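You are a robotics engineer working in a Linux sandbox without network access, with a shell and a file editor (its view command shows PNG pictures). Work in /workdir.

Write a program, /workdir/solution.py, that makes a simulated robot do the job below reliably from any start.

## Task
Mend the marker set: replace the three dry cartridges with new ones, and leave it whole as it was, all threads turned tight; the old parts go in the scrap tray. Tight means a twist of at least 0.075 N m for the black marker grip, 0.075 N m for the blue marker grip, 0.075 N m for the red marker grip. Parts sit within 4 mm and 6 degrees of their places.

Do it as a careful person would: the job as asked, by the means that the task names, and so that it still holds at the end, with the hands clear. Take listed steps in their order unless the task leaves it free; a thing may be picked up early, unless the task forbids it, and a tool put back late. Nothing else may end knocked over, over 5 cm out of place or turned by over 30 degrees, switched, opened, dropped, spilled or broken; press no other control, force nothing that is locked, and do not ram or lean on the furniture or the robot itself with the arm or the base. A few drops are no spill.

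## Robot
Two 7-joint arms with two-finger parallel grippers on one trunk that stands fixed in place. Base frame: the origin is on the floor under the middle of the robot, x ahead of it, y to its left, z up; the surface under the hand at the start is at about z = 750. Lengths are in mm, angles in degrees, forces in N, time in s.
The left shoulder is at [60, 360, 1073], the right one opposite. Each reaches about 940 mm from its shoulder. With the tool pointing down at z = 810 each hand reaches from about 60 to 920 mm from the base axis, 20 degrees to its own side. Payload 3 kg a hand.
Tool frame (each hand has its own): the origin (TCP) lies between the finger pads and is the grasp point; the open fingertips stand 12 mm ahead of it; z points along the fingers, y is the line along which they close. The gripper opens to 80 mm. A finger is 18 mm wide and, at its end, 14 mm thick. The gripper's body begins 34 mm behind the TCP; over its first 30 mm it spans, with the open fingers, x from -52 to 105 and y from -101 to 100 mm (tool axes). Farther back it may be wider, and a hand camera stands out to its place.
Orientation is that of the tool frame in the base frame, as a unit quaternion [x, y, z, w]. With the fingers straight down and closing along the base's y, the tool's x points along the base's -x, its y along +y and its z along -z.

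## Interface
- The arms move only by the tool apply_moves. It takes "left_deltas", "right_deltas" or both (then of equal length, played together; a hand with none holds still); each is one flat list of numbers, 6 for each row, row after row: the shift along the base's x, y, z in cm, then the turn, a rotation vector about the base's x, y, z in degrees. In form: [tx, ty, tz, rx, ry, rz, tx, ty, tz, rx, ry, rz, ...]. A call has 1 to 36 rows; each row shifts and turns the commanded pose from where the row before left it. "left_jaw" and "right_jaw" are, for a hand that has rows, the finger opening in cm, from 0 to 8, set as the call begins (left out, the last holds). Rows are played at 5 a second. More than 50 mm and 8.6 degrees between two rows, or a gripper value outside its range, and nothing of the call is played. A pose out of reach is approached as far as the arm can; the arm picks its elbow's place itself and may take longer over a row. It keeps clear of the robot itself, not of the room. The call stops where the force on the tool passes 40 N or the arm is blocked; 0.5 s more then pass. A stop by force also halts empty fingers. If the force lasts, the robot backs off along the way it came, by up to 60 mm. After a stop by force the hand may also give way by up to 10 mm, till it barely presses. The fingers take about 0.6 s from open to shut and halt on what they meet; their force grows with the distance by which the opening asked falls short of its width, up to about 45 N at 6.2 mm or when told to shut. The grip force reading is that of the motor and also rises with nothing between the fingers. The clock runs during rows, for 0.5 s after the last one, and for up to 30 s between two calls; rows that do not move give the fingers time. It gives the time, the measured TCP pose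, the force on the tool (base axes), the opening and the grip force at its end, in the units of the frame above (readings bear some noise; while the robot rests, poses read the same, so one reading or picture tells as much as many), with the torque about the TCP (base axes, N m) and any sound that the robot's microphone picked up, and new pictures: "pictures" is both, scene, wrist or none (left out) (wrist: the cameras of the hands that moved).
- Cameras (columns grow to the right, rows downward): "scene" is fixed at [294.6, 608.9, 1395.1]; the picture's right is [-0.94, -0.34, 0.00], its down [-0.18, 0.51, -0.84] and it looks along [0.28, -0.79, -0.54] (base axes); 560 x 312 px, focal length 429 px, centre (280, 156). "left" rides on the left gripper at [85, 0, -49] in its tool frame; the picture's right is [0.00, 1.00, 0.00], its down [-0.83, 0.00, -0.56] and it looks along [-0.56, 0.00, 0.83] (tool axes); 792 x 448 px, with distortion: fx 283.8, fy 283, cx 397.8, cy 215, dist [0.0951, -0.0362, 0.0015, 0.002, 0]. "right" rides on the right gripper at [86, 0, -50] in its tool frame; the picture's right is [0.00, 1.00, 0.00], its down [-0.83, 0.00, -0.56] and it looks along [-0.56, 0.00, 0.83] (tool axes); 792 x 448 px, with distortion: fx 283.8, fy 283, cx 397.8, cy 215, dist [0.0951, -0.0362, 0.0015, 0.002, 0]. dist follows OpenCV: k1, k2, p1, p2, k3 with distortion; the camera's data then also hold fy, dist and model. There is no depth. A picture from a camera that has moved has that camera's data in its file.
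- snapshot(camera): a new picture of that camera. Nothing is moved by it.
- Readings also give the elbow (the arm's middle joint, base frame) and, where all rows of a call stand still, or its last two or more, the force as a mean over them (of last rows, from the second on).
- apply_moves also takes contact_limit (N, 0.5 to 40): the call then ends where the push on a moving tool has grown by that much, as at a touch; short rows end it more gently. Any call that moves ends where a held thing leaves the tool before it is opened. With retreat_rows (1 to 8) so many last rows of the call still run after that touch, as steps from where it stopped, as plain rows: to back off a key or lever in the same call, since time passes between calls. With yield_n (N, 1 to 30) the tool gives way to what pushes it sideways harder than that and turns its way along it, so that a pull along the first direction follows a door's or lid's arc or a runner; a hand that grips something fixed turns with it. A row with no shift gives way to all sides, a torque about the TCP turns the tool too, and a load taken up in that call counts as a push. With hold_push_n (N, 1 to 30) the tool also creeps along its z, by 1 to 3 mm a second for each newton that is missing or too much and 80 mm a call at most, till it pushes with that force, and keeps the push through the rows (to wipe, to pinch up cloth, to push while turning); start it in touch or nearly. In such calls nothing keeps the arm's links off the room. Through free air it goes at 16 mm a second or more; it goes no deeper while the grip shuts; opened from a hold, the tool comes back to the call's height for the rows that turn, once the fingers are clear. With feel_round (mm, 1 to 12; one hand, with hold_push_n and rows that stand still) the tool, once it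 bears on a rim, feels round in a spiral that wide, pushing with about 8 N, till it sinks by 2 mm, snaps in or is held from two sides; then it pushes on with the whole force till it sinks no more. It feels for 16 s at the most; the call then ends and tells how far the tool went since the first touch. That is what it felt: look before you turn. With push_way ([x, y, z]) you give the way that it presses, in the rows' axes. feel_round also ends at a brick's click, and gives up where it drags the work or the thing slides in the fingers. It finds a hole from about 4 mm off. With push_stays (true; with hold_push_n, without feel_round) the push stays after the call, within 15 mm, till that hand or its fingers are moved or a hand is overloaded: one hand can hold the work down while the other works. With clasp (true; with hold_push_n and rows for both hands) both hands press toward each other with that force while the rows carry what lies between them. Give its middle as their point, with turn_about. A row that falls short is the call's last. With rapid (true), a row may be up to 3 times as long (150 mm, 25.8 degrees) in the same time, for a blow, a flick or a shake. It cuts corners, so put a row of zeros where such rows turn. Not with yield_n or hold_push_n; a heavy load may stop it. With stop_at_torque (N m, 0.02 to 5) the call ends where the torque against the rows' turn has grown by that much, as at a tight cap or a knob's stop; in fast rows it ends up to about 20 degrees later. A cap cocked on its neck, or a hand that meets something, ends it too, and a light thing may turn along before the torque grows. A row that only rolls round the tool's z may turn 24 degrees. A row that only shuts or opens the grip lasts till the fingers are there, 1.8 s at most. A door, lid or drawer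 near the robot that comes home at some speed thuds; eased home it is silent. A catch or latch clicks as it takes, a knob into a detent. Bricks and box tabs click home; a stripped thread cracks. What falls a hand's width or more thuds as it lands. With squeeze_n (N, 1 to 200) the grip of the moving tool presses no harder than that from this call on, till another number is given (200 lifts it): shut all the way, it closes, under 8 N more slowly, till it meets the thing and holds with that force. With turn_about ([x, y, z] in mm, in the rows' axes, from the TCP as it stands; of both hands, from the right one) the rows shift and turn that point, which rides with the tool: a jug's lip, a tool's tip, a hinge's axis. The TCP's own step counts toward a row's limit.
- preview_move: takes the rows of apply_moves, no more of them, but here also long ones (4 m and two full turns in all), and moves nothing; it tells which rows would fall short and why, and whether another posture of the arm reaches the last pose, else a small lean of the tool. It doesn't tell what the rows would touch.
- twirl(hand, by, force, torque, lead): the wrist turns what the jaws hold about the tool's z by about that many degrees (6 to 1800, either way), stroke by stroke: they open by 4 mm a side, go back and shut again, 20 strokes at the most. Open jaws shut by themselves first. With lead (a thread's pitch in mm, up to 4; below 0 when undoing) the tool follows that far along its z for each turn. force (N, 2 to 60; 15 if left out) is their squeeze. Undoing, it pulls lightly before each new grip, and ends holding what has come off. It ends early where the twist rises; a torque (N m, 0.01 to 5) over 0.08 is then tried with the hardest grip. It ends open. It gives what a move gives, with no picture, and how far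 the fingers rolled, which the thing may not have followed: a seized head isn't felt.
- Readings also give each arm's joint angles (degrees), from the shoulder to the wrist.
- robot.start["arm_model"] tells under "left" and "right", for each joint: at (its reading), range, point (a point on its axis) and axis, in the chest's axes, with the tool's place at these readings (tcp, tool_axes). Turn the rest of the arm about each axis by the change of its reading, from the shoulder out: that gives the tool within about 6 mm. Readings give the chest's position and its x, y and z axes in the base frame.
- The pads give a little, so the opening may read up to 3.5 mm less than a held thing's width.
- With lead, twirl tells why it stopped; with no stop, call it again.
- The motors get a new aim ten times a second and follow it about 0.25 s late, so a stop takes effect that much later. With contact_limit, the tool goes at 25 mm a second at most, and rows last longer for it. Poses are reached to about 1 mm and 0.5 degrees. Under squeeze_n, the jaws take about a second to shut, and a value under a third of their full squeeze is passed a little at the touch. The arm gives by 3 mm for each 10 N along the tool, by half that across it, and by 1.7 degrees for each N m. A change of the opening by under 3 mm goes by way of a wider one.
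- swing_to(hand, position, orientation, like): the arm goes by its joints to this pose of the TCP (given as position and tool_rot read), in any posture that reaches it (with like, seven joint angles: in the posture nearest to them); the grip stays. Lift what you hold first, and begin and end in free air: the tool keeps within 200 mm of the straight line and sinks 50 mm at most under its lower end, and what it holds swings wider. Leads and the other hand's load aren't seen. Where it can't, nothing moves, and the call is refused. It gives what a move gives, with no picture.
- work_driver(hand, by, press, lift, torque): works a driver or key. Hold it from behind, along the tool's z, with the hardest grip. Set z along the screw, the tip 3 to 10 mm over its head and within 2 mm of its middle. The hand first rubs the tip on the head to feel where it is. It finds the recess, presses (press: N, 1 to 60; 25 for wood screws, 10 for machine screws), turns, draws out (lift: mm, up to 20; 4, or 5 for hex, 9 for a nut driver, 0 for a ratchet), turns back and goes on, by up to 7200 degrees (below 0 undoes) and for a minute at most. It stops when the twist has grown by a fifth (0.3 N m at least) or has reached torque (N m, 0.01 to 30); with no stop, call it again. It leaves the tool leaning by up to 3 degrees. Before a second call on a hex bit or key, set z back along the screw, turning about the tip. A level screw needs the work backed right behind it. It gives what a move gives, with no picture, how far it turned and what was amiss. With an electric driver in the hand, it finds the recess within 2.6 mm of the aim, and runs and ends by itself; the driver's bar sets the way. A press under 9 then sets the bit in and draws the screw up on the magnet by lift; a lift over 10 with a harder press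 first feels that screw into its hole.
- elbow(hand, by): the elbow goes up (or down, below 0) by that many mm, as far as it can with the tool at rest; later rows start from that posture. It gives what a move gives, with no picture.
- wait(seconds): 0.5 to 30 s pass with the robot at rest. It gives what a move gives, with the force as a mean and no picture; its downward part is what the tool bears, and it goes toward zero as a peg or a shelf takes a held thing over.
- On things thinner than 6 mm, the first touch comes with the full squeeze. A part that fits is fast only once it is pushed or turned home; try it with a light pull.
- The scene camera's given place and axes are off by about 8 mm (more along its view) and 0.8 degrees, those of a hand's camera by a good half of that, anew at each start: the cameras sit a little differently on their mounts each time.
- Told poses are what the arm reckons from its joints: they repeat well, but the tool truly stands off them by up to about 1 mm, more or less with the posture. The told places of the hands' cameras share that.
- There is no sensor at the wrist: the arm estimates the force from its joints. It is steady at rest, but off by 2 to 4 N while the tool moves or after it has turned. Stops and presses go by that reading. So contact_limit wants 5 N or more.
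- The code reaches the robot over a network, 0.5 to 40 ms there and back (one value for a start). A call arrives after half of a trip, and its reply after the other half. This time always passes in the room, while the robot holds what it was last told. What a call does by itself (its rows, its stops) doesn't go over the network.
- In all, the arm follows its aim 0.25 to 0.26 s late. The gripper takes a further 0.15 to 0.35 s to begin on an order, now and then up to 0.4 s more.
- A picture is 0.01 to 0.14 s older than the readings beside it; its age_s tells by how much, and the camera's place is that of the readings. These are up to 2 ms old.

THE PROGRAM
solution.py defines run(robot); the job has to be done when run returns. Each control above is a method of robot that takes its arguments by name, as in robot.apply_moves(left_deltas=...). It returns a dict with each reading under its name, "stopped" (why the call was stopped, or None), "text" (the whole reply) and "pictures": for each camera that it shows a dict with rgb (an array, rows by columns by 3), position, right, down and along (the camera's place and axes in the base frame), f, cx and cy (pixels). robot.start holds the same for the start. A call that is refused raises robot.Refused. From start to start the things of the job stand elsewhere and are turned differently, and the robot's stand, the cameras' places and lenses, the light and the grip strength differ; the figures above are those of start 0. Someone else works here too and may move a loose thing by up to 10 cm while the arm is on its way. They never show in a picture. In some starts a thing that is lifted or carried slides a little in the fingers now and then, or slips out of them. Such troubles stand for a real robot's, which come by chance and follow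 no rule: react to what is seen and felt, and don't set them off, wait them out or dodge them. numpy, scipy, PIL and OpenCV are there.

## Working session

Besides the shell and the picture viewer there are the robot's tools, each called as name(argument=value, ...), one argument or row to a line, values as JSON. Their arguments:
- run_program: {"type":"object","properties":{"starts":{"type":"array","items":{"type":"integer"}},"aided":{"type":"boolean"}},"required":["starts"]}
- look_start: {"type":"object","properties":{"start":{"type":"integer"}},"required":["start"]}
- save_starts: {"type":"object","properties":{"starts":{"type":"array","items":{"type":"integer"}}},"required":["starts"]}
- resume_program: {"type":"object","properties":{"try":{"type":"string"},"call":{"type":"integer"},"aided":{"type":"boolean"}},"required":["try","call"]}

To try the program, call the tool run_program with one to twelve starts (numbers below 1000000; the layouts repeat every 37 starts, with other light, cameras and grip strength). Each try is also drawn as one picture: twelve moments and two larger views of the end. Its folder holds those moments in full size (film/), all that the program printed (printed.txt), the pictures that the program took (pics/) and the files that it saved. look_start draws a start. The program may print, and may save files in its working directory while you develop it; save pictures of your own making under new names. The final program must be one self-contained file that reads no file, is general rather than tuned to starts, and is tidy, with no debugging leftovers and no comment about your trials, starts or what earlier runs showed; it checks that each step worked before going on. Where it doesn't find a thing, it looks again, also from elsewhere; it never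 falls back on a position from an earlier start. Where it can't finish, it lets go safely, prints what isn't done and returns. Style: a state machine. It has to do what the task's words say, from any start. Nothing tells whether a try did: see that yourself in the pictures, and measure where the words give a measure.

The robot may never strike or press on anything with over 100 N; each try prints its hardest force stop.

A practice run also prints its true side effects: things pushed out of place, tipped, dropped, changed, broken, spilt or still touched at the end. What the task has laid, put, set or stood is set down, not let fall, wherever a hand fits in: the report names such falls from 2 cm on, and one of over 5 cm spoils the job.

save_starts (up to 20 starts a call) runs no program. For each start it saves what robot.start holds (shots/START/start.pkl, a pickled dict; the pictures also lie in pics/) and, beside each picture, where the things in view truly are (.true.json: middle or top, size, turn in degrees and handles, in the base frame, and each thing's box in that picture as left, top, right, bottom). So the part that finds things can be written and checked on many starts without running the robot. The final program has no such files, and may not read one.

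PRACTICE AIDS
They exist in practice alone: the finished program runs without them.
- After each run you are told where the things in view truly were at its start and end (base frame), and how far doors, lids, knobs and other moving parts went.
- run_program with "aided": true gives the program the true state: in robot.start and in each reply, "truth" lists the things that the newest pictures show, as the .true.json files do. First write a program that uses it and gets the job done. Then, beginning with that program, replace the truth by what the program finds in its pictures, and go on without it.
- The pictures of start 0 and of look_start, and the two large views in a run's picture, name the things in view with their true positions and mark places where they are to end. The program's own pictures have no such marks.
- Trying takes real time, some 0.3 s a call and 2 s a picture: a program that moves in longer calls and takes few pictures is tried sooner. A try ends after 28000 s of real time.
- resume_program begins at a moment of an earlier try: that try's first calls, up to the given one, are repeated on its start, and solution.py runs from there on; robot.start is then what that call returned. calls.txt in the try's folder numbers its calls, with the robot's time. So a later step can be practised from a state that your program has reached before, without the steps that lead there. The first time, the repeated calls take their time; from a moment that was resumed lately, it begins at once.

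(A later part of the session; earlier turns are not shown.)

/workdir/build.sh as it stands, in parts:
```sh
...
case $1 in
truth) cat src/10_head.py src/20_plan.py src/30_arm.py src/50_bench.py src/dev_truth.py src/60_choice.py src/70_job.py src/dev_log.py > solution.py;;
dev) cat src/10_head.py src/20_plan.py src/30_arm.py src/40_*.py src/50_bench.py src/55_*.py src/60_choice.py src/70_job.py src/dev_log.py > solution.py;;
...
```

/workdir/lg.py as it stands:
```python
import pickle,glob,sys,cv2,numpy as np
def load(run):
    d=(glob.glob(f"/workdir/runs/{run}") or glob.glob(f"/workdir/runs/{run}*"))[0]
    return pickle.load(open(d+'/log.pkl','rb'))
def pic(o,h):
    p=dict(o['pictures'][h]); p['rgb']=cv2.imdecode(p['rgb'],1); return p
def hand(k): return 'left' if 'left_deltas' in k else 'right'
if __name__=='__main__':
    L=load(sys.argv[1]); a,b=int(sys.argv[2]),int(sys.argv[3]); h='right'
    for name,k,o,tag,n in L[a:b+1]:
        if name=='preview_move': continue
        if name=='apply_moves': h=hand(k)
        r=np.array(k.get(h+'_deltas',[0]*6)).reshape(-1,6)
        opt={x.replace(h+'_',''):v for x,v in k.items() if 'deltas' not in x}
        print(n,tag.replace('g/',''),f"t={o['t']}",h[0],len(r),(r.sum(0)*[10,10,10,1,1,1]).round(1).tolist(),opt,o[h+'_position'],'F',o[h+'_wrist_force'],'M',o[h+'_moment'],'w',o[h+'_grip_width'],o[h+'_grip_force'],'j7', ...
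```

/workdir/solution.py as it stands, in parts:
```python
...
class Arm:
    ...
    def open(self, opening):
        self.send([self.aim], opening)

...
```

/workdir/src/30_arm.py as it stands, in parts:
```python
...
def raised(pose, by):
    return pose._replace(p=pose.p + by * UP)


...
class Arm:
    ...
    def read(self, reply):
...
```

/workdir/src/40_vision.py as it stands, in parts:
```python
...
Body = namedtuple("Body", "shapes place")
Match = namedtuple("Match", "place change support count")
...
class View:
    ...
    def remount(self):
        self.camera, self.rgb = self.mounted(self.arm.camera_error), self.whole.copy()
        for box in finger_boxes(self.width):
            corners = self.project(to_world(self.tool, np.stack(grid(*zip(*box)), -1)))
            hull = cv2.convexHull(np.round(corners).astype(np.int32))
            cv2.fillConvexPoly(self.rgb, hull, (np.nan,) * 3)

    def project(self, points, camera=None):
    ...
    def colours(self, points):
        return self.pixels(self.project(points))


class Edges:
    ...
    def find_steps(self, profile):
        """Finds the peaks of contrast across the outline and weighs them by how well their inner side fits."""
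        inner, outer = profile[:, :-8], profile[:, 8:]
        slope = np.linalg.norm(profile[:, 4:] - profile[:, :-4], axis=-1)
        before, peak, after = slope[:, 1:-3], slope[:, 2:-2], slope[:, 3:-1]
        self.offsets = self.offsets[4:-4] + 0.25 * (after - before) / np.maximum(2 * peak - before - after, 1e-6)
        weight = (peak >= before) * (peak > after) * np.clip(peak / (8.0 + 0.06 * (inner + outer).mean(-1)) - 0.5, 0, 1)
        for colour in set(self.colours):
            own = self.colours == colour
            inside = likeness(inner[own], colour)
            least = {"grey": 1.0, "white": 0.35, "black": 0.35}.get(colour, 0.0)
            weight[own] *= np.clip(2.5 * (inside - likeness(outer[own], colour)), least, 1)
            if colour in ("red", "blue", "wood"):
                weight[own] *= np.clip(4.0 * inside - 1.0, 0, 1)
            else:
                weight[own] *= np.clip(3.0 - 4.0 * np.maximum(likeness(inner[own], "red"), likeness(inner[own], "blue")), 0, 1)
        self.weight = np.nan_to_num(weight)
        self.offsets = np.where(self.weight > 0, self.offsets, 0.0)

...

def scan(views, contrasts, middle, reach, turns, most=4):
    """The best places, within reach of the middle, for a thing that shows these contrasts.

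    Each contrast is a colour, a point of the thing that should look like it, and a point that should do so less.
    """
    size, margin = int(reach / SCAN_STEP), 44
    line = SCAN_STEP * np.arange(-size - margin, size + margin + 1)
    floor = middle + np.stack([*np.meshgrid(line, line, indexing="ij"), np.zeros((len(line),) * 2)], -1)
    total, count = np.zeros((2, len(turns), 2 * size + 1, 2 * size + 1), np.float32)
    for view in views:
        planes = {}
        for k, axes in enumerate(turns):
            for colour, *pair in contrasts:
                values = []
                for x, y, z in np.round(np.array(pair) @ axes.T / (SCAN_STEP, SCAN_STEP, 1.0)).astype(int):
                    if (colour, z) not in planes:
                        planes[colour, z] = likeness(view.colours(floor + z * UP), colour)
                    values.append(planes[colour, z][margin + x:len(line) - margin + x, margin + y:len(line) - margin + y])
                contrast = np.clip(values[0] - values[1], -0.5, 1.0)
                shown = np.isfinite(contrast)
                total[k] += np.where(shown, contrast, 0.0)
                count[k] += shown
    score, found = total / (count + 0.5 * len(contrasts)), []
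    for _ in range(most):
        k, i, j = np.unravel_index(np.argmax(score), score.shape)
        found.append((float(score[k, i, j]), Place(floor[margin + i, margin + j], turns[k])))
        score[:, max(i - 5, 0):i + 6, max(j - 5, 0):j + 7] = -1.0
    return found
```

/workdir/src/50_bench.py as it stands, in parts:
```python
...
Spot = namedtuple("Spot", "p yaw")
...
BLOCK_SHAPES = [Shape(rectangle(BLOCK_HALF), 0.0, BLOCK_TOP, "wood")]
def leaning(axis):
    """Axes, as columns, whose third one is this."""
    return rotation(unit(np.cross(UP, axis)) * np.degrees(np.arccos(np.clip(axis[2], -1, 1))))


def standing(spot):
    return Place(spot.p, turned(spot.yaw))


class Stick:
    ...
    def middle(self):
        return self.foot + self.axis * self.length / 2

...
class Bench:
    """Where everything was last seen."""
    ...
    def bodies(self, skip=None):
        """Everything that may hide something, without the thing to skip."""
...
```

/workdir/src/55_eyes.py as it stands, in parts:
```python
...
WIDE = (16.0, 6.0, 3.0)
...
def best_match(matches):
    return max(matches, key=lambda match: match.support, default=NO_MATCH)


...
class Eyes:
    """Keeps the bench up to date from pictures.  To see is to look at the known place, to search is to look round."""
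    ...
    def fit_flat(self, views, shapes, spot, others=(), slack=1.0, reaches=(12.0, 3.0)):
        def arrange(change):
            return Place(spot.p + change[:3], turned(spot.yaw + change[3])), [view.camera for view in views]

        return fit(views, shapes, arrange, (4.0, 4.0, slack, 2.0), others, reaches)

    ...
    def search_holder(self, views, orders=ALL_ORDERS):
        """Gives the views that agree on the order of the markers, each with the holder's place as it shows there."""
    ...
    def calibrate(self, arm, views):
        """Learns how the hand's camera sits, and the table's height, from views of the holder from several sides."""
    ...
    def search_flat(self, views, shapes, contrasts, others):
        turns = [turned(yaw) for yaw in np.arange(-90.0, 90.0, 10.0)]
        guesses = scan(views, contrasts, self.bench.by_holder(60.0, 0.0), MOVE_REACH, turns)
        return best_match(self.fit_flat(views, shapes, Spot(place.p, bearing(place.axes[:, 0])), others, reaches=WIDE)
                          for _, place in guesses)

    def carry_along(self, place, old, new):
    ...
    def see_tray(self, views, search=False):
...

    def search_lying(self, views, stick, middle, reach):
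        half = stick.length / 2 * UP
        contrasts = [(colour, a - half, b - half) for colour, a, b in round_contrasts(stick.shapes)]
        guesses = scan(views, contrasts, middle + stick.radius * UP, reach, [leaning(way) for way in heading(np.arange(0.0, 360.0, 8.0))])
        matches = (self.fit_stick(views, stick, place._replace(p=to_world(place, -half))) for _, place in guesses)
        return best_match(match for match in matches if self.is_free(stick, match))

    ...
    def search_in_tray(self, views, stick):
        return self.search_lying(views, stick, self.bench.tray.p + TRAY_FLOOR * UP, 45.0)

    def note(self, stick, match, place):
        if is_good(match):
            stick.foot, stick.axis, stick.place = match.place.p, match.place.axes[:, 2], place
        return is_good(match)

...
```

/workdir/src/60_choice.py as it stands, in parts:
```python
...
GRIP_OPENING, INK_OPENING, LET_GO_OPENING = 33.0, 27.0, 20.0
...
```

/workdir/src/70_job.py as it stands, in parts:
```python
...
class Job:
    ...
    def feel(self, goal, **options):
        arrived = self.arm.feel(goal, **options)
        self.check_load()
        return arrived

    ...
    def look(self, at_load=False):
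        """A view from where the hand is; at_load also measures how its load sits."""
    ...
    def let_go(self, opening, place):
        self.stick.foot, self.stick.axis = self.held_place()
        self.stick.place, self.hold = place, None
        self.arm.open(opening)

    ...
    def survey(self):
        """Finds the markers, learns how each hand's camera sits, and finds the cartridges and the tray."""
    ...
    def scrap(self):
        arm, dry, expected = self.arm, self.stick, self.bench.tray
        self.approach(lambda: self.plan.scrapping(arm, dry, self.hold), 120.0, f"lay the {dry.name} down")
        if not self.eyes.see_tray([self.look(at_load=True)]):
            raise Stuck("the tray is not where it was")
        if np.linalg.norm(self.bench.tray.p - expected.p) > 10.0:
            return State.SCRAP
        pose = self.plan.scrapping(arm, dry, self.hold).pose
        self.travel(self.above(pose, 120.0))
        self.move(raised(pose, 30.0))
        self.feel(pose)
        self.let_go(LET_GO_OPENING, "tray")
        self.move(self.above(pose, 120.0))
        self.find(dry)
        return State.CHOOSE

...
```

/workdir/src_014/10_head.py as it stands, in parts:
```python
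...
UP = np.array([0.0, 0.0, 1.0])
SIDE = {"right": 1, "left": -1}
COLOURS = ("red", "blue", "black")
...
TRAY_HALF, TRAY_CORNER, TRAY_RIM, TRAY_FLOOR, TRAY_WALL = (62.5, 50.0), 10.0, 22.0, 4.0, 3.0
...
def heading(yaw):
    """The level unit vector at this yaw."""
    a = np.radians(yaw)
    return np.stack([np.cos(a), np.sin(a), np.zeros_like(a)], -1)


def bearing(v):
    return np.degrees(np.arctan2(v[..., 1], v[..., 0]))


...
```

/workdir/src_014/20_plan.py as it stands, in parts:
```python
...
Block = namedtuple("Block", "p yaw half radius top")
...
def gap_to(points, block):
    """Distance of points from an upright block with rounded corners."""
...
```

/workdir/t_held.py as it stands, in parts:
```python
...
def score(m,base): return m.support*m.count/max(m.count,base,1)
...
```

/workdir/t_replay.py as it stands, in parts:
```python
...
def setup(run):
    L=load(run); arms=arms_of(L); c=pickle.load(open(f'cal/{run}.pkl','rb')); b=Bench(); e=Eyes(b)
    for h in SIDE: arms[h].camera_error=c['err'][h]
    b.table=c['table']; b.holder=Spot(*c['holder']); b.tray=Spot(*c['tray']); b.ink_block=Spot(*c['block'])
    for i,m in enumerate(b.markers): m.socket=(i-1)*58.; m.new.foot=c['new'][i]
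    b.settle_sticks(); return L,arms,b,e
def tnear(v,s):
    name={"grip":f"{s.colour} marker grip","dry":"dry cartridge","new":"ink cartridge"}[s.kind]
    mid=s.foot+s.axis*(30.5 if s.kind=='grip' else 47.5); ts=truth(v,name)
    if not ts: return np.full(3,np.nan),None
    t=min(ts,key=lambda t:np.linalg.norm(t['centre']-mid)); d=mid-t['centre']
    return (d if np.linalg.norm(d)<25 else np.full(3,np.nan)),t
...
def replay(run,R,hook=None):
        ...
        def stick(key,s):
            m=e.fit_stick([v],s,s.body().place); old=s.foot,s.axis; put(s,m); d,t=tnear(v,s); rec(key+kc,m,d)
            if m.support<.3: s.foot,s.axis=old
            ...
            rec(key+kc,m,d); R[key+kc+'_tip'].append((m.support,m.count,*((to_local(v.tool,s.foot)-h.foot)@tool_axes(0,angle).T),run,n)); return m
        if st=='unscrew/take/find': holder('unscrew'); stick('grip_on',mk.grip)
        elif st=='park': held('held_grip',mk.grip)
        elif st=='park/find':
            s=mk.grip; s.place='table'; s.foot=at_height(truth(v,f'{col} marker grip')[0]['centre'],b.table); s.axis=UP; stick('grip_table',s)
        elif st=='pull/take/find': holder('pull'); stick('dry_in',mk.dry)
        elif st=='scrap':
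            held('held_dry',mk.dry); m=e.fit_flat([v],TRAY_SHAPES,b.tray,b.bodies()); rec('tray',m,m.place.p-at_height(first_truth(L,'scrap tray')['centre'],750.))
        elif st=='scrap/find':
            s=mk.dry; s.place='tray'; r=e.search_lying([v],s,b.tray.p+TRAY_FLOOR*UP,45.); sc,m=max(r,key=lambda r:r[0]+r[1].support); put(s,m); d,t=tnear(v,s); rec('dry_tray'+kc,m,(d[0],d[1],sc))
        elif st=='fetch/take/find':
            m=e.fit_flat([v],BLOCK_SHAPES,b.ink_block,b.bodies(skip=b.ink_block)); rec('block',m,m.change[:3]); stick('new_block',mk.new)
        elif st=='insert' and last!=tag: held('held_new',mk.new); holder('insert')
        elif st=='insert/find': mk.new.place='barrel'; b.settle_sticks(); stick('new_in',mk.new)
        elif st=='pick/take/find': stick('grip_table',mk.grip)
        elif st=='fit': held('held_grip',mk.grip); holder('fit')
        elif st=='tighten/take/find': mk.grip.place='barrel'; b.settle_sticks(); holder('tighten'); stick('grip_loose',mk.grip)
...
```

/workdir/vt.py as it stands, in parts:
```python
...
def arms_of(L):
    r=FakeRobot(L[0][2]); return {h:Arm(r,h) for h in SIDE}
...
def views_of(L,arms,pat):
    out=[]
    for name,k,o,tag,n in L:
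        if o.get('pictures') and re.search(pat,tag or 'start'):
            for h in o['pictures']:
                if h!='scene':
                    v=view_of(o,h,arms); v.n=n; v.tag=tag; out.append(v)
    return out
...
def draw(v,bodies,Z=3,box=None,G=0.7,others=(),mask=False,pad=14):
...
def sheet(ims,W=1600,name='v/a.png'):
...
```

run_program(
  starts=[0,1,2,3],
  aided=false,
)

```text
start 0: the program ran to its end; ended at 682 s after 378 calls; force stops 0; side effects: dry cartridge was let fall 2 cm into its place; picture: runs/015_start0/film.png
truly, at the start (base frame, mm): black marker barrel middle [579.0, 53.0, 792.0], turned -90.0 degrees; ink cartridge middle [692.0, 41.0, 802.0], turned -88.0 degrees; blue marker barrel middle [579.0, -5.0, 792.0], turned -90.0 degrees; ink cartridge middle [689.0, 127.0, 802.0], turned -88.0 degrees; red marker barrel middle [579.0, -63.0, 792.0], turned -90.0 degrees; ink cartridge middle [691.0, 84.0, 802.0], turned -88.0 degrees; black marker grip middle [579.0, 53.0, 854.0], turned -90.0 degrees; black marker cap middle [579.0, 53.0, 876.0], turned -90.0 degrees; blue marker grip middle [579.0, -5.0, 854.0], turned -90.0 degrees; blue marker cap middle [579.0, -5.0, 876.0], turned -90.0 degrees; red marker grip middle [579.0, -63.0, 854.0], turned -90.0 degrees; red marker cap middle [579.0, -63.0, 876.0], turned -90.0 degrees; scrap tray top [606.0, -204.0, 754.0], turned -68.0 degrees; scrap tray middle [606.0, -204.0, 761.0], turned -68.0 degrees; refill holder middle [575.0, -5.0, 767.0], turned -90.0 degrees; cartridge holder middle [705.0, 85.0, 765.0], turned -88.0 degrees
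truly, at the end (base frame, mm): black marker barrel middle [579.0, 52.0, 792.0], turned -91.0 degrees; blue marker barrel middle [579.0, -5.0, 792.0], turned -91.0 degrees; red marker barrel middle [578.0, -63.0, 792.0], turned -90.0 degrees; ink cartridge middle [578.0, -63.0, 806.0], turned -109.0 degrees; black marker grip middle [579.0, 52.0, 854.0], turned -98.0 degrees; black marker cap middle [579.0, 52.0, 876.0], turned -98.0 degrees; blue marker grip middle [579.0, -5.0, 854.0], turned 147.0 degrees; blue marker cap middle [579.0, -6.0, 876.0], turned 147.0 degrees; red marker grip middle [578.0, -63.0, 854.0], turned 79.0 degrees; red marker cap middle [578.0, -63.0, 876.0], turned 79.0 degrees; dry cartridge middle [601.0, -221.0, 760.0], turned 173.0 degrees; dry cartridge middle [623.0, -197.0, 760.0], turned -173.0 degrees; dry cartridge middle [577.0, -213.0, 760.0], turned 10.0 degrees; scrap tray top [606.0, -204.0, 754.0], turned -68.0 degrees; scrap tray middle [606.0, -204.0, 761.0], turned -68.0 degrees
truly, parts that move: pen tin lid turns from 0 (shut) to 172 (open) degrees: -0 at the start, -0 to -0 on the way, -0 at the end
SURV.#0 RECO.#32 UNSC.bla#43 PARK.bla#62 UNSC.blu#72 PARK.blu#94 UNSC.red#104 PARK.red#123 PULL.bla#133 SCRA.bla#144 [held dry black cartridge #147 [-20.    1.    6.6] turn 14.3] PULL.blu#154 SCRA.blu#164 PULL.red#174 SCRA.red#185 FETC.bla#195 INSE.bla#203 FETC.blu#212 INSE.blu#220 FETC.red#229 INSE.red#237 PICK.bla#246 FIT.bla#255 TIGH.bla#264 PICK.blu#290 FIT.blu#298 TIGH.blu#307 PICK.red#331 FIT.red#339 TIGH.red#348 INSP.red#373 red marker: mended
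blue marker: mended
black marker: mended
calls 378 robot time 681.5 real 652 cpu 74

start 1: the program ran to its end; ended at 594 s after 349 calls; force stops 0; side effects: none; picture: runs/015_start1/film.png
truly, at the start (base frame, mm): black marker barrel middle [729.0, 103.0, 792.0], turned -90.0 degrees; ink cartridge middle [803.0, 63.0, 802.0], turned -104.0 degrees; blue marker barrel middle [729.0, 45.0, 792.0], turned -90.0 degrees; ink cartridge middle [823.0, 146.0, 802.0], turned -104.0 degrees; red marker barrel middle [729.0, -13.0, 792.0], turned -90.0 degrees; ink cartridge middle [813.0, 104.0, 802.0], turned -104.0 degrees; black marker grip middle [729.0, 103.0, 854.0], turned -90.0 degrees; black marker cap middle [729.0, 103.0, 876.0], turned -90.0 degrees; blue marker grip middle [729.0, 45.0, 854.0], turned -90.0 degrees; blue marker cap middle [729.0, 45.0, 876.0], turned -90.0 degrees; red marker grip middle [729.0, -13.0, 854.0], turned -90.0 degrees; red marker cap middle [729.0, -13.0, 876.0], turned -90.0 degrees; scrap tray top [864.0, -56.0, 754.0], turned -89.0 degrees; refill holder middle [725.0, 45.0, 767.0], turned -90.0 degrees
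truly, at the end (base frame, mm): black marker barrel middle [729.0, 103.0, 792.0], turned -88.0 degrees; blue marker barrel middle [729.0, 45.0, 792.0], turned -90.0 degrees; red marker barrel middle [729.0, -13.0, 792.0], turned -89.0 degrees; ink cartridge middle [729.0, -14.0, 806.0], turned -110.0 degrees; black marker grip middle [729.0, 103.0, 854.0], turned -68.0 degrees; black marker cap middle [729.0, 103.0, 876.0], turned -68.0 degrees; blue marker grip middle [729.0, 45.0, 854.0], turned -169.0 degrees; blue marker cap middle [729.0, 45.0, 876.0], turned -169.0 degrees; red marker grip middle [729.0, -13.0, 854.0], turned 163.0 degrees; red marker cap middle [729.0, -13.0, 876.0], turned 163.0 degrees; dry cartridge middle [883.0, -61.0, 760.0], turned -28.0 degrees; dry cartridge middle [846.0, -44.0, 760.0], turned -30.0 degrees; dry cartridge middle [866.0, -57.0, 760.0], turned 150.0 degrees; scrap tray top [864.0, -56.0, 754.0], turned -89.0 degrees
SURV.#0 UNSC.bla#30 PARK.bla#50 UNSC.blu#60 PARK.blu#79 UNSC.red#89 PARK.red#110 PULL.bla#120 SCRA.bla#128 [held dry black cartridge #131 [0. 0. 0.] turn 0.0] PULL.blu#138 SCRA.blu#146 [held dry blue cartridge #149 [0. 0. 0.] turn 0.0] PULL.red#156 SCRA.red#164 FETC.bla#174 INSE.bla#185 FETC.blu#194 INSE.blu#202 FETC.red#211 INSE.red#219 PICK.bla#228 FIT.bla#235 TIGH.bla#244 PICK.blu#267 FIT.blu#273 TIGH.blu#280 PICK.red#303 FIT.red#312 TIGH.red#321 INSP.red#344 red marker: mended
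blue marker: mended
black marker: mended
calls 349 robot time 593.9 real 550 cpu 39

start 2: the program ran to its end; ended at 609 s after 361 calls; force stops 0; side effects: none; picture: runs/015_start2/film.png
truly, at the start (base frame, mm): black marker barrel middle [679.0, 3.0, 792.0], turned -90.0 degrees; ink cartridge middle [748.0, 11.0, 802.0], turned -120.0 degrees; blue marker barrel middle [679.0, -55.0, 792.0], turned -90.0 degrees; ink cartridge middle [791.0, 85.0, 802.0], turned -120.0 degrees; red marker barrel middle [679.0, -113.0, 792.0], turned -90.0 degrees; ink cartridge middle [769.0, 48.0, 802.0], turned -120.0 degrees; black marker grip middle [679.0, 3.0, 854.0], turned -90.0 degrees; black marker cap middle [679.0, 3.0, 876.0], turned -90.0 degrees; blue marker grip middle [679.0, -55.0, 854.0], turned -90.0 degrees; blue marker cap middle [679.0, -55.0, 876.0], turned -90.0 degrees; red marker grip middle [679.0, -113.0, 854.0], turned -90.0 degrees; red marker cap middle [679.0, -113.0, 876.0], turned -90.0 degrees; scrap tray top [802.0, -209.0, 754.0], turned -90.0 degrees; refill holder middle [675.0, -55.0, 767.0], turned -90.0 degrees; cartridge holder middle [782.0, 41.0, 765.0], turned -120.0 degrees; scrap tray middle [802.0, -209.0, 761.0], turned -90.0 degrees
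truly, at the end (base frame, mm): black marker barrel middle [679.0, 3.0, 792.0], turned -90.0 degrees; blue marker barrel middle [679.0, -55.0, 792.0], turned -90.0 degrees; ink cartridge middle [679.0, -55.0, 806.0], turned -162.0 degrees; red marker barrel middle [679.0, -113.0, 792.0], turned -91.0 degrees; ink cartridge middle [678.0, -114.0, 806.0], turned -144.0 degrees; black marker grip middle [679.0, 3.0, 854.0], turned -112.0 degrees; black marker cap middle [679.0, 3.0, 876.0], turned -112.0 degrees; blue marker grip middle [679.0, -55.0, 854.0], turned 91.0 degrees; blue marker cap middle [679.0, -55.0, 876.0], turned 91.0 degrees; red marker grip middle [679.0, -113.0, 854.0], turned 171.0 degrees; red marker cap middle [679.0, -113.0, 876.0], turned 171.0 degrees; dry cartridge middle [835.0, -210.0, 760.0], turned -11.0 degrees; dry cartridge middle [771.0, -207.0, 760.0], turned 177.0 degrees; dry cartridge middle [800.0, -208.0, 760.0], turned 180.0 degrees; scrap tray top [802.0, -209.0, 754.0], turned -90.0 degrees; scrap tray middle [802.0, -209.0, 761.0], turned -90.0 degrees
SURV.#0 UNSC.bla#30 PARK.bla#50 UNSC.blu#60 PARK.blu#81 UNSC.red#91 PARK.red#109 PULL.bla#119 SCRA.bla#128 [held dry black cartridge #131 [0. 0. 0.] turn 0.0] PULL.blu#138 PPPPPSCRA.blu#151 PULL.red#161 SCRA.red#169 FETC.bla#179 INSE.bla#190 FETC.blu#199 INSE.blu#207 FETC.red#216 INSE.red#224 PICK.bla#233 FIT.bla#242 TIGH.bla#251 PICK.blu#278 FIT.blu#284 TIGH.blu#293 PICK.red#318 FIT.red#324 TIGH.red#333 INSP.red#356 red marker: mended
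blue marker: mended
black marker: mended
calls 361 robot time 609.1 real 553 cpu 43

start 3: the program ran to its end; ended at 634 s after 366 calls; force stops 0; side effects: none; picture: runs/015_start3/film.png
truly, at the start (base frame, mm): black marker barrel middle [679.0, 3.0, 792.0], turned -90.0 degrees; ink cartridge middle [789.0, -9.0, 802.0], turned -97.0 degrees; blue marker barrel middle [679.0, -55.0, 792.0], turned -90.0 degrees; ink cartridge middle [800.0, 77.0, 802.0], turned -97.0 degrees; red marker barrel middle [679.0, -113.0, 792.0], turned -90.0 degrees; ink cartridge middle [795.0, 34.0, 802.0], turned -97.0 degrees; black marker grip middle [679.0, 3.0, 854.0], turned -90.0 degrees; black marker cap middle [679.0, 3.0, 876.0], turned -90.0 degrees; blue marker grip middle [679.0, -55.0, 854.0], turned -90.0 degrees; blue marker cap middle [679.0, -55.0, 876.0], turned -90.0 degrees; red marker grip middle [679.0, -113.0, 854.0], turned -90.0 degrees; red marker cap middle [679.0, -113.0, 876.0], turned -90.0 degrees; scrap tray top [685.0, -248.0, 754.0], turned -92.0 degrees; scrap tray middle [685.0, -248.0, 761.0], turned -92.0 degrees; refill holder middle [675.0, -55.0, 767.0], turned -90.0 degrees
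truly, at the end (base frame, mm): black marker barrel middle [679.0, 4.0, 792.0], turned -89.0 degrees; blue marker barrel middle [679.0, -55.0, 792.0], turned -90.0 degrees; ink cartridge middle [679.0, -54.0, 806.0], turned -70.0 degrees; red marker barrel middle [679.0, -113.0, 792.0], turned -91.0 degrees; ink cartridge middle [679.0, -113.0, 806.0], turned -120.0 degrees; black marker grip middle [679.0, 4.0, 854.0], turned -109.0 degrees; black marker cap middle [679.0, 4.0, 876.0], turned -109.0 degrees; blue marker grip middle [679.0, -55.0, 854.0], turned 51.0 degrees; blue marker cap middle [679.0, -55.0, 876.0], turned 51.0 degrees; red marker grip middle [679.0, -113.0, 854.0], turned 168.0 degrees; red marker cap middle [679.0, -113.0, 876.0], turned 168.0 degrees; dry cartridge middle [653.0, -245.0, 760.0], turned -174.0 degrees; dry cartridge middle [706.0, -246.0, 760.0], turned 164.0 degrees; dry cartridge middle [692.0, -247.0, 760.0], turned 165.0 degrees; scrap tray top [685.0, -248.0, 754.0], turned -92.0 degrees; scrap tray middle [685.0, -248.0, 761.0], turned -92.0 degrees
SURV.#0 UNSC.bla#30 PARK.bla#50 UNSC.blu#60 PARK.blu#81 UNSC.red#91 PARK.red#109 PULL.bla#119 SCRA.bla#127 PULL.blu#137 SCRA.blu#145 PULL.red#155 SCRA.red#163 scrap: the dry red cartridge is not where it should be
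RECO.red#173 FETC.bla#184 INSE.bla#192 FETC.blu#201 INSE.blu#212 FETC.red#221 INSE.red#229 PICK.bla#238 FIT.bla#247 TIGH.bla#256 PICK.blu#283 FIT.blu#289 TIGH.blu#298 PICK.red#323 FIT.red#329 TIGH.red#338 INSP.red#361 red marker: mended
blue marker: mended
black marker: mended
calls 366 robot time 633.9 real 568 cpu 42
```

```bash
cd /workdir && ls runs | tail -5 && cp solution.py solution_dev_015.py && cat > fl.py <<'E'
import pickle,sys,glob,numpy as np
np.set_printoptions(precision=1,suppress=True,linewidth=200)
F=pickle.load(open(glob.glob(f'runs/{sys.argv[1]}')[0]+'/fits.pkl','rb')); a,b=int(sys.argv[2]),int(sys.argv[3])
for f in F:
    if a<=f[0]<=b and (len(sys.argv)<5 or f[3]>=int(sys.argv[4])): print(*f[:6],f[6],f[7],np.round(f[8],2))
E
python3 fl.py 015_start0 30 43 3; python3 fl.py 015_start3 170 173
```

```text
014_start9
015_start0
015_start1
015_start2
015_start3
32 fit_flat holder 10 0.75 4688 [-1.   0.4  0.3 -0.2] [578.7  -5.5 748.6] [0. 0. 1.]
32 fit_flat tray 10 0.76 625 [ 6.4 -1.5  0.6  1.6] [ 605.1 -204.8  748.9] [0. 0. 1.]
32 fit_flat tray 10 0.77 625 [-8.5  3.4  0.5  1.6] [ 605.2 -204.8  748.8] [0. 0. 1.]
32 fit_flat tray 10 0.34 648 [ 6.1 -2.9  1.8  1.6] [ 612.3 -188.7  750.1] [0. 0. 1.]
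32 fit_flat tray 10 0.12 641 [ 0.6 -1.6 -0.2 -0.1] [ 584.2 -209.9  748.2] [0. 0. 1.]
32 fit_flat block 10 0.24 522 [ 2.   1.9  0.1 -8.4] [700.7  83.7 748.4] [0. 0. 1.]
32 fit_flat block 10 0.23 562 [ 0.8 -0.6  0.9  3.7] [704.5  58.7 749.2] [0. 0. 1.]
32 fit_flat block 10 0.14 543 [-0.2  3.1  0.1 -1.2] [683.4  74.8 748.4] [0. 0. 1.]
32 fit_flat block 10 0.15 537 [-2.4  2.8 -0.9  0.9] [711.2  79.6 747.5] [0. 0. 1.]
32 fit_stick new red cartridge 10 0.09 391 [ 2.1  5.6 -0.  -0.8  0. ] [661.8  20.8 754.3] [ 0.2  1.  -0. ]
32 fit_stick new red cartridge 10 0.18 352 [-0.1 -1.5  0.3 -3.8 -0.4] [705.5 198.1 754.2] [-0.3 -0.9  0. ]
32 fit_stick new red cartridge 10 0.11 378 [-1.1 -1.7  0.   4.5 -0.1] [658.2 141.2 754.2] [ 0.2 -1.   0. ]
32 fit_stick new red cartridge 10 0.2 396 [-0.5  3.7  0.3  3.  -0.5] [767.6  98.2 754.2] [-1.   0.2  0. ]
32 fit_stick new blue cartridge 10 0.11 371 [-1.6  1.   0.2 -1.2 -0.2] [678.9 152.9 754.3] [ 0. -1.  0.]
32 fit_stick new blue cartridge 10 0.12 392 [-1.3  3.7  0.3  0.  -0.3] [687.4  23.3 754.3] [-0.1  1.   0. ]
32 fit_stick new blue cartridge 10 0.06 276 [-0.4  0.6 -0.   4.1 -0.1] [723.6 178.7 754.2] [ 0.9 -0.3  0. ]
32 fit_stick new blue cartridge 10 0.1 274 [ 0.2 -2.9 -0.1  0.2  0.1] [790.5 228.2 754.3] [ 0.2 -1.  -0. ]
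32 fit_stick new black cartridge 10 0.16 269 [-0.4  0.5 -0.1  1.9 -0. ] [ 617.4 -124.9  754.2] [-0.9 -0.4  0. ]
32 fit_stick new black cartridge 10 0.27 197 [ 1.5 -0.4  0.1 -1.3 -0.4] [660.8  14.8 754.1] [0.2 1.  0. ]
32 fit_stick new black cartridge 10 0.12 278 [ 3.  -1.1  0.1  5.2 -0.1] [ 631.4 -113.2  754.3] [-0.8 -0.6  0. ]
32 fit_stick new black cartridge 10 0.18 195 [ 3.   1.  -0.   2.2  0.2] [ 782.7 -164.2  754.5] [ 0.1  1.  -0. ]
43 fit_flat holder 3 0.83 1123 [ 0.9 -0.5 -0.3  0.2] [579.5  -6.  748.1] [0. 0. 1.]
43 fit_flat tray 3 0.97 237 [ 0.4 -0.5  0.5  0.3] [ 605.6 -205.3  748.9] [0. 0. 1.]
43 fit_flat block 3 0.55 225 [-0.3 -0.2  0.2 -5.9] [704.2  83.7 748.5] [0. 0. 1.]
43 fit_flat block 3 0.24 233 [ 1.4 -1.4  0.3  2.5] [705.9  57.6 748.6] [0. 0. 1.]
43 fit_flat block 3 0.13 226 [0.9 1.4 0.3 0.6] [690.4  77.9 748.7] [0. 0. 1.]
43 fit_flat block 3 0.22 227 [-3.1  0.7 -0.1 -0.4] [716.4  79.7 748.2] [0. 0. 1.]
43 fit_stick new red cartridge 3 0.85 144 [-0.1 -0.5 -0.2] [691.6  83.3 753.2] [0. 0. 1.]
43 fit_stick new red cartridge 3 0.39 140 [-1.  -3.6 -0.1] [693.2  40.1 753.2] [0. 0. 1.]
43 fit_stick new red cartridge 3 0.41 122 [-1.7  5.1 -0.2] [690.  126.3 753.2] [0. 0. 1.]
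43 fit_stick new red cartridge 3 0.06 188 [ 1.8 -3.9  0. ] [666.1  29.8 753.3] [0. 0. 1.]
43 fit_stick new blue cartridge 3 0.9 122 [0.5 2.7 0. ] [689.7 126.4 753.3] [0. 0. 1.]
43 fit_stick new blue cartridge 3 0.37 140 [ 3.8  1.3 -0. ] [693.1  40.  753.3] [0. 0. 1.]
43 fit_stick new blue cartridge 3 0.15 126 [5.7 1.2 0.2] [680.  117.4 753.5] [0. 0. 1.]
43 fit_stick new blue cartridge 3 0.14 96 [-0.6 -3.3 -0.1] [691.2  87.9 753.2] [0. 0. 1.]
43 fit_stick new black cartridge 3 0.8 96 [-1.   1.3 -0.1] [693.3  40.  753.2] [0. 0. 1.]
43 fit_stick new black cartridge 3 0.22 95 [1.1 0.9 0.4] [692.8  64.6 753.7] [0. 0. 1.]
43 fit_stick new black cartridge 3 0.16 106 [ 0.7 -4.9  0. ] [669.9 143.8 753.4] [0. 0. 1.]
43 fit_stick new black cartridge 3 0.12 86 [-0.2  1.1  0. ] [729.   99.8 753.4] [0. 0. 1.]
173 fit_flat tray 1 0.96 154 [-0.1  0.7 -1.8 -0. ] [ 685.3 -248.4  748. ] [0. 0. 1.]
173 fit_stick dry red cartridge 1 0.28 104 [-1.3 -0.9 -0.   3.4 -0.1] [ 771.5 -289.8  759.8] [-1.  0.  0.]
173 fit_stick dry red cartridge 1 0.19 100 [ 2.3  2.   0.   3.3 -0.2] [ 609.6 -235.5  759.7] [ 0.8 -0.6  0. ]
173 fit_stick dry red cartridge 1 0.3 88 [ 2.2 -5.2 -0.1 -1.4 -0.1] [ 632.  -213.6  759.7] [ 0.5 -0.8  0. ]
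173 fit_stick dry red cartridge 1 0.06 114 [-0.1 -0.1 -0.   1.5 -0. ] [ 612.5 -256.6  759.8] [ 0.7 -0.7  0. ]
```

View /workdir/runs/015_start0/film.png

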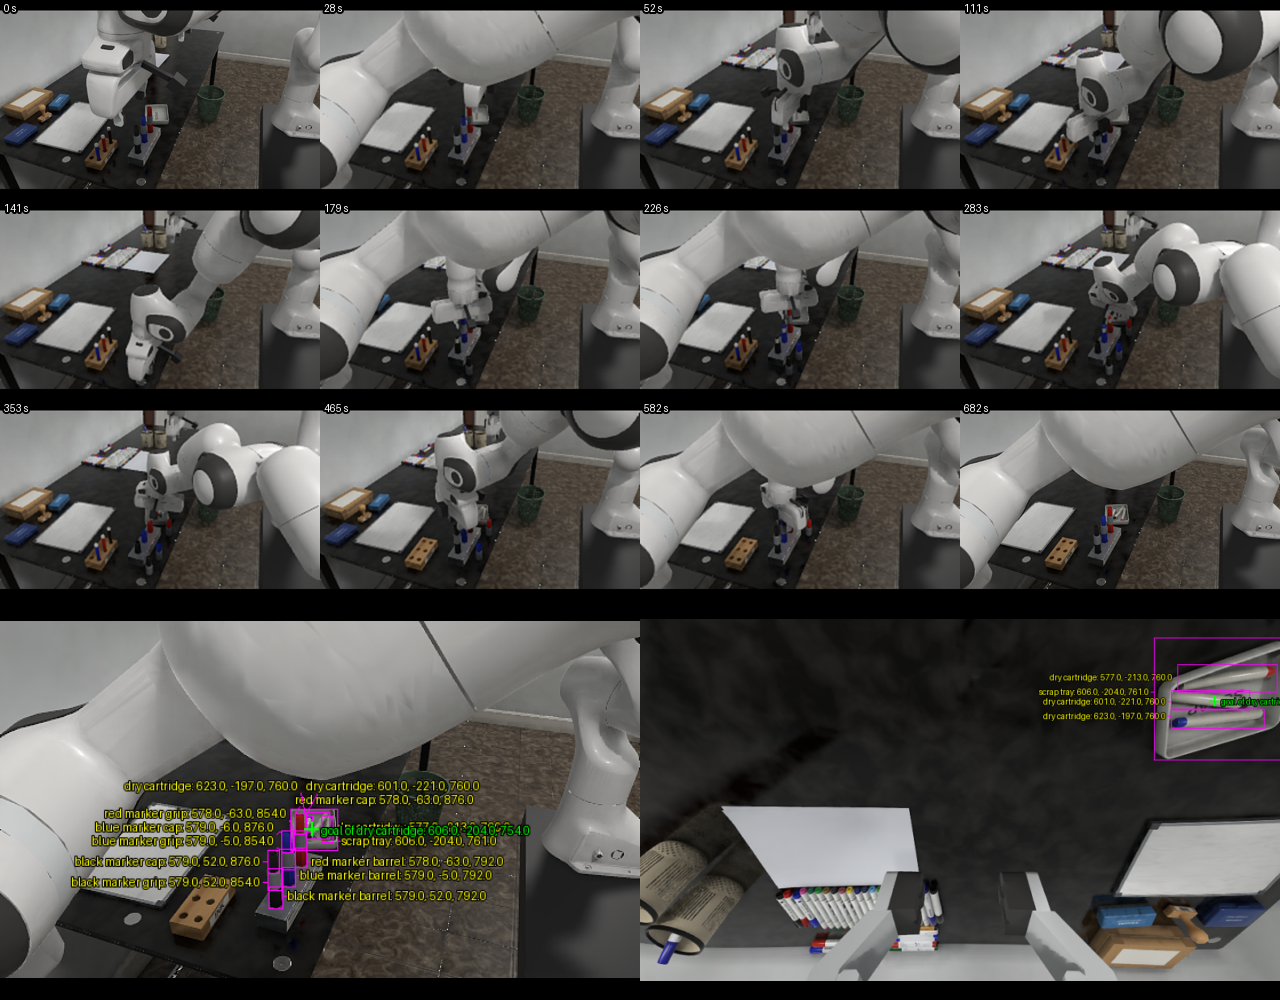

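```bash
cd /workdir && export OMP_NUM_THREADS=1 && cat > t_x.py <<'E'
from vt import *
import t_survey
L=load('015_start0'); arms=arms_of(L); F=views_of(L,arms,'^start$'); V=views_of(L,arms,'survey'); b=Bench(); e=Eyes(b)
e.search_holder(F)
for h in SIDE: e.calibrate(arms[h],[v for v in V if v.arm.name==h])
for v in F+V: v.remount()
ims=[]
spot=Spot(np.array([705,85,b.table]),2.0)
for v in F+V:
    m=e.fit_flat([v],BLOCK_SHAPES,spot,b.bodies()); print(v.arm.name,v.n,f'{m.support:.2f} {m.count:.0f}',m.change, v.colours(np.array([[725,60,779.],[725,105,779.],[760,85,749.]])).round().tolist())
    if m.count>20: ims.append(draw(v,[Body(BLOCK_SHAPES,standing(spot))],Z=2,others=b.bodies()))
for run,n in (('015_start0',147),('015_start3',173)):
    L=load(run); o=[x for x in L if x[4]==n][0]; im=pic(o[2],hand(o[1]))['rgb'][:,:,::-1]; ims.append(cv2.rotate(im,cv2.ROTATE_180))
sheet(ims)
E
python3 t_x.py
```

```text
right 0 0.60 49 [ 0.1  -0.93 -0.05 -0.16] [[80.0, 60.0, 43.0], [72.0, 53.0, 36.0], [52.0, 42.0, 33.0]]
left 0 0.63 56 [ 0.47 -1.84  0.04  0.32] [[87.0, 18.0, 9.0], [44.0, 36.0, 66.0], [61.0, 51.0, 43.0]]
right 5 0.49 43 [ 0.72 -0.63 -0.07 -0.17] [[103.0, 77.0, 53.0], [80.0, 45.0, 44.0], [94.0, 72.0, 49.0]]
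right 8 0.53 55 [-0.38 -0.62 -0.01  0.09] [[42.0, 28.0, 18.0], [105.0, 13.0, 4.0], [126.0, 94.0, 63.0]]
right 12 0.51 85 [-0.08 -0.55 -0.23  0.02] [[101.0, 74.0, 49.0], [87.0, 65.0, 43.0], [108.0, 86.0, 64.0]]
right 16 0.00 0 [0. 0. 0. 0.] [[nan, nan, nan], [nan, nan, nan], [nan, nan, nan]]
left 22 0.59 70 [ 1.28 -1.2   0.32  0.4 ] [[70.0, 71.0, 74.0], [87.0, 68.0, 48.0], [72.0, 74.0, 76.0]]
left 25 0.63 82 [ 0.49 -1.52  0.07  0.33] [[99.0, 75.0, 49.0], [91.0, 69.0, 46.0], [123.0, 92.0, 62.0]]
left 28 0.49 74 [ 1.09 -1.36  0.    0.35] [[100.0, 75.0, 49.0], [84.0, 64.0, 42.0], [143.0, 112.0, 76.0]]
left 32 0.00 0 [0. 0. 0. 0.] [[nan, nan, nan], [nan, nan, nan], [nan, nan, nan]]
```

View /workdir/v/a.png

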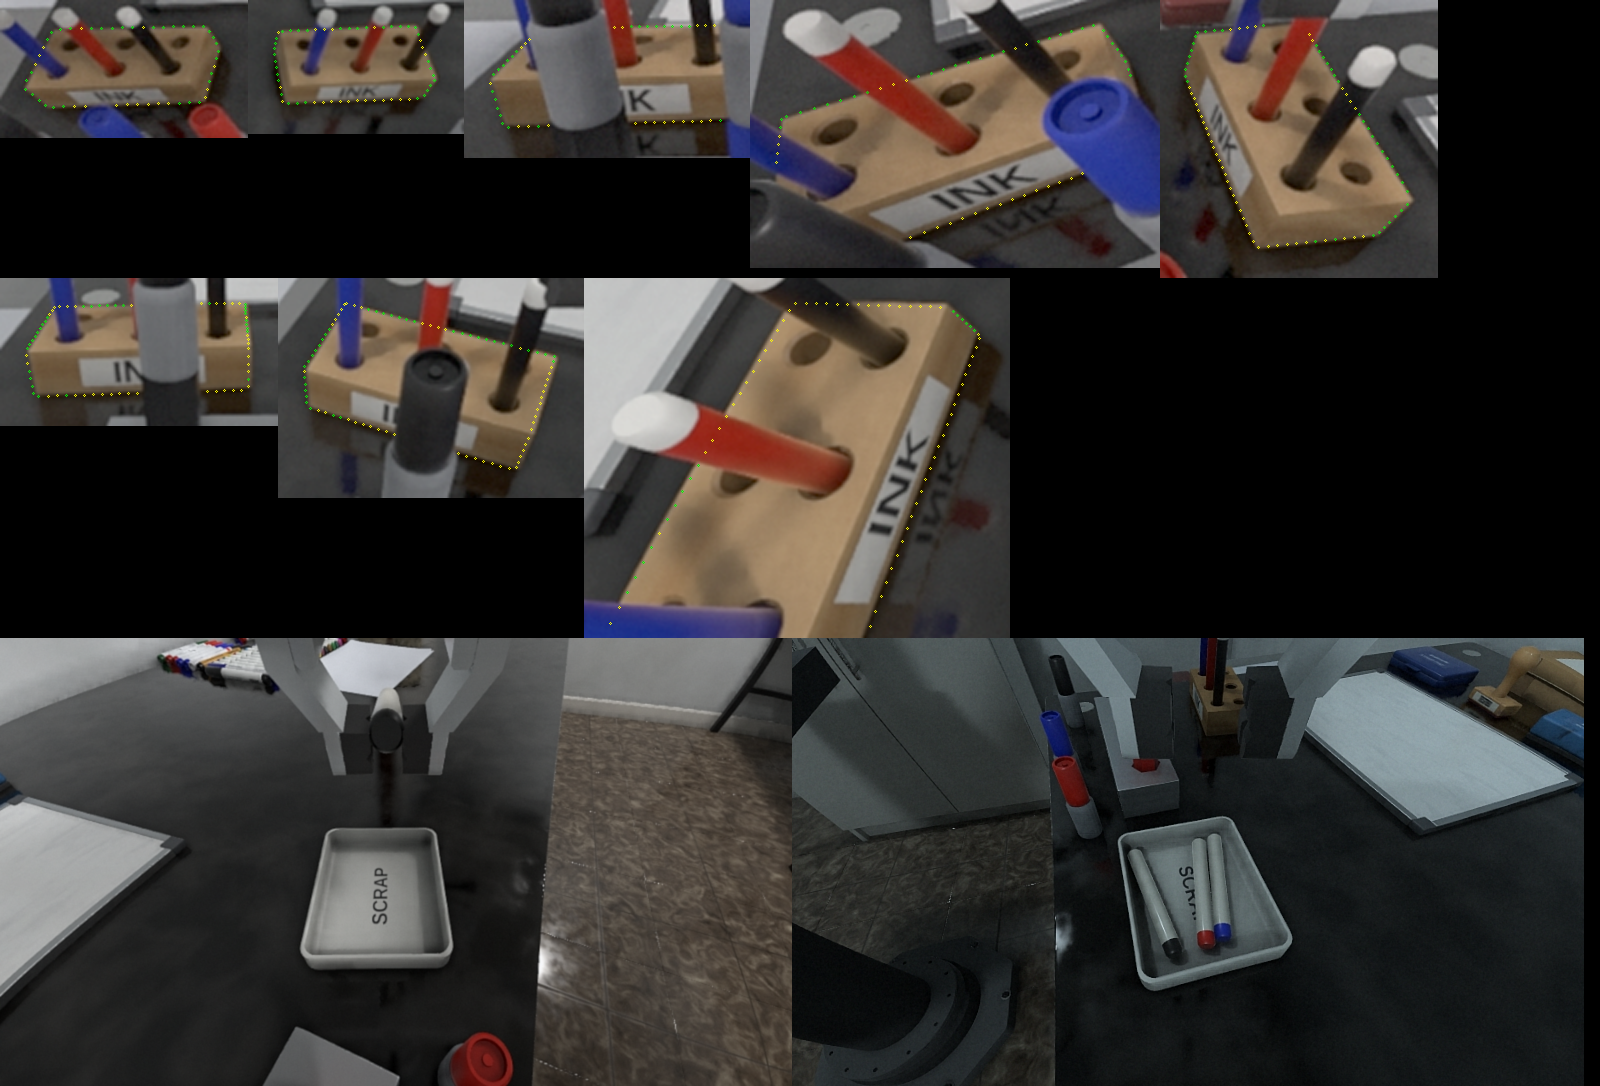

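```bash
cd /workdir && export OMP_NUM_THREADS=1 && python3 - <<'E'
def sub(p,a,b,n=1):
    s=open(p).read(); assert s.count(a)>=1,(p,a); open(p,'w').write(s.replace(a,b))
p='src/40_vision.py'
sub(p,'{"grey": 1.0, "white": 0.35, "black": 0.35}','{"grey": 1.0, "wood": 0.8, "white": 0.35, "black": 0.35}')
sub(p,'def scan(views, contrasts, middle, reach, turns, most=4):','def scan(views, contrasts, middle, reach, turns, allowed=None, most=4):')
sub(p,'''    Each contrast is a colour, a point of the thing that should look like it, and a point that should do so less.
''','''    Each contrast is a colour, a point of the thing that should look like it, and a point that should do so less.
    allowed(points, axes) tells at which of the points the thing can be when it is turned like that.
''')
sub(p,'''    for _ in range(most):
        k, i, j''','''    if allowed:
        score[~np.array([allowed(floor[margin:-margin, margin:-margin], axes) for axes in turns])] = -1.0
    for _ in range(most):
        k, i, j''')
p='src/55_eyes.py'
sub(p,'''        return best_match(self.fit_flat(views, shapes, Spot(place.p, bearing(place.axes[:, 0])), others, reaches=WIDE)
                          for _, place in guesses)
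''','''        matches = [Match(place, None, 0.0, 0.0) for _, place in guesses]
        for _ in range(3):
            matches = [self.fit_flat(views, shapes, self.spot(match), others, reaches=WIDE) for match in matches]
        return best_match(matches)
''')
sub(p,'''    def search_lying(self, views, stick, middle, reach):
        half''','''    def search_lying(self, views, stick, middle, reach, allowed=None):
        half''')
sub(p,'''        guesses = scan(views, contrasts, middle + stick.radius * UP, reach, [leaning(way) for way in heading(np.arange(0.0, 360.0, 8.0))])
''','''        turns = [leaning(way) for way in heading(np.arange(0.0, 360.0, 8.0))]
        guesses = scan(views, contrasts, middle + stick.radius * UP, reach, turns, allowed, most=6)
''')
sub(p,'''        return self.search_lying(views, stick, self.bench.tray.p + TRAY_FLOOR * UP, 45.0)
''','''        tray = self.bench.tray
        inside = Block(*tray, TRAY_HALF, 0.0, np.inf)

        def allowed(points, axes):
            return np.max([gap_to(points + way * stick.length / 2 * axes[:, 2], inside) for way in (1, -1)], 0) < -TRAY_WALL - 1.5

        return self.search_lying(views, stick, tray.p + TRAY_FLOOR * UP, 55.0, allowed)
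''')
p='src/70_job.py'
sub(p,'''self.eyes.see_tray([self.look(at_load=True)])''','''self.eyes.see_tray([self.look()])''')
sub(p,'''        self.feel(pose)
        self.let_go(LET_GO_OPENING, "tray")''','''        self.feel(raised(pose, -3.0))
        self.let_go(LET_GO_OPENING, "tray")''')
E
cat > t_tray.py <<'E'
from t_replay import *
import t_survey
for run in sys.argv[1:]:
    L=load(run); arms,b,e=t_survey.survey(L,False); out=f'{run} '
    m=e.fit_flat(views_of(L,arms,'survey|^start$'),BLOCK_SHAPES,b.ink_block,b.bodies(skip=b.ink_block)); out+=f'block {m.support:.2f} '
    for mk in b.markers: mk.grip.place='lost'
    for v in views_of(L,arms,'scrap/find'):
        s=b.markers[COLOURS.index(v.tag.split(':')[0])].dry; s.place='hand'; e.see_tray([v]); m=e.search_in_tray([v],s); ok=e.note(s,m,'tray')
        out+=f" {s.colour} {m.support:.2f}"
        if ok and v.truth: out+=f" {tnear(v,s)[0][:2].round(1)}"
        elif ok: out+=f" {s.middle[:2].round()}"
    print(out)
E
python3 t_tray.py 015_start{0,1,2,3} 014_start{1,2,3,4} > /tmp/a.txt 2>&1 & python3 t_tray.py 014_start{5,7,8,9,10,11,12,13} 2>&1; wait; cat /tmp/a.txt
```

```text
014_start5 block 0.69  red 0.86 [-1.   1.2] blue 0.82 [0.7 1.3] black 0.90 [-0.6  0.9]
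014_start7 block 0.71  red 0.90 [-0.4  0.3] blue 0.80 [-0.9 -0.3] black 0.68 [-0.1  5.8]
014_start8 block 0.79  red 0.92 [0.3 0.3] blue 0.92 [-0.1 -0.4] black 0.69 [-3.6 -8.5]
014_start9 block 0.77  red 0.86 [ 0.2 -0.1] blue 0.92 [0.7 0.1] black 0.37
014_start10 block 0.61  red 0.83 [0.4 1.8] blue 0.88 [0.5 1.5] black 0.73 [ 2.1 -8.9]
014_start11 block 0.64  red 0.94 [1.5 1.6] blue 0.93 [1.5 0.8] black 0.21
014_start12 block 0.75  red 0.84 [ 0.2 -0.5] blue 0.89 [-0.1 -0.9] black 0.85 [-0.1 -1.4]
014_start13 block 0.72  red 0.86 [ 1.  -2.4] blue 0.81 [ 1.3 -1.5] black 0.94 [-0.1  0.2]
015_start0 block 0.77  black 0.88 [ 597. -219.] blue 0.94 [ 622. -196.] red 0.93 [ 578. -214.]
015_start1 block 0.67  black 0.84 [873. -58.] blue 0.91 [856. -54.] red 0.65 [844. -46.]
015_start2 block 0.74  black 0.35 blue 0.93 [ 776. -208.] red 0.86 [ 801. -209.]
015_start3 block 0.66  black 0.79 [ 654. -239.] blue 0.84 [ 704. -246.] red 0.88 [ 692. -248.]
014_start1 block 0.63  red 0.92 [ 0.2 -0.9] blue 0.94 [ 0.  -1.2] black 0.70 [-4.  -9.3]
014_start2 block 0.75  red 0.88 [ 0.4 -0.9] blue 0.88 [ 0.4 -0.9] black 0.71 [0.2 6.5]
014_start3 block 0.70  red 0.94 [0.2 0.6] blue 0.91 [-0.4 -0.4] black 0.39
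014_start4 block 0.81  red 0.88 [-0.4 -1. ] blue 0.85 [ 0.7 -1.3] black 0.73 [-0.2 -5. ]
```

```bash
cd /workdir && export OMP_NUM_THREADS=1 && cat > t_x.py <<'E'
from t_replay import *
ims=[]
import t_survey
for run in ['015_start2','014_start9','014_start3','014_start11','014_start8','014_start10','014_start1','014_start2']:
    L,arms,b,e=setup(run)
    for mk in b.markers: mk.grip.place='lost'
    for v in views_of(L,arms,'black:scrap/find'):
        s=b.markers[2].dry; s.place='hand'; e.see_tray([v]); m=e.search_in_tray([v],s)
        c=v.project(b.tray.p+10*UP).astype(int); box=(max(c[0]-95,0),max(c[1]-95,0),c[0]+95,c[1]+95)
        ims.append(draw(v,[Body(s.shapes,m.place)],Z=2.1,box=box))
sheet(ims)
E
python3 t_survey.py 015_start{0,1} > /dev/null & python3 t_survey.py 015_start{2,3} >/dev/null; wait; python3 t_x.py
```

```text
(no output)
```

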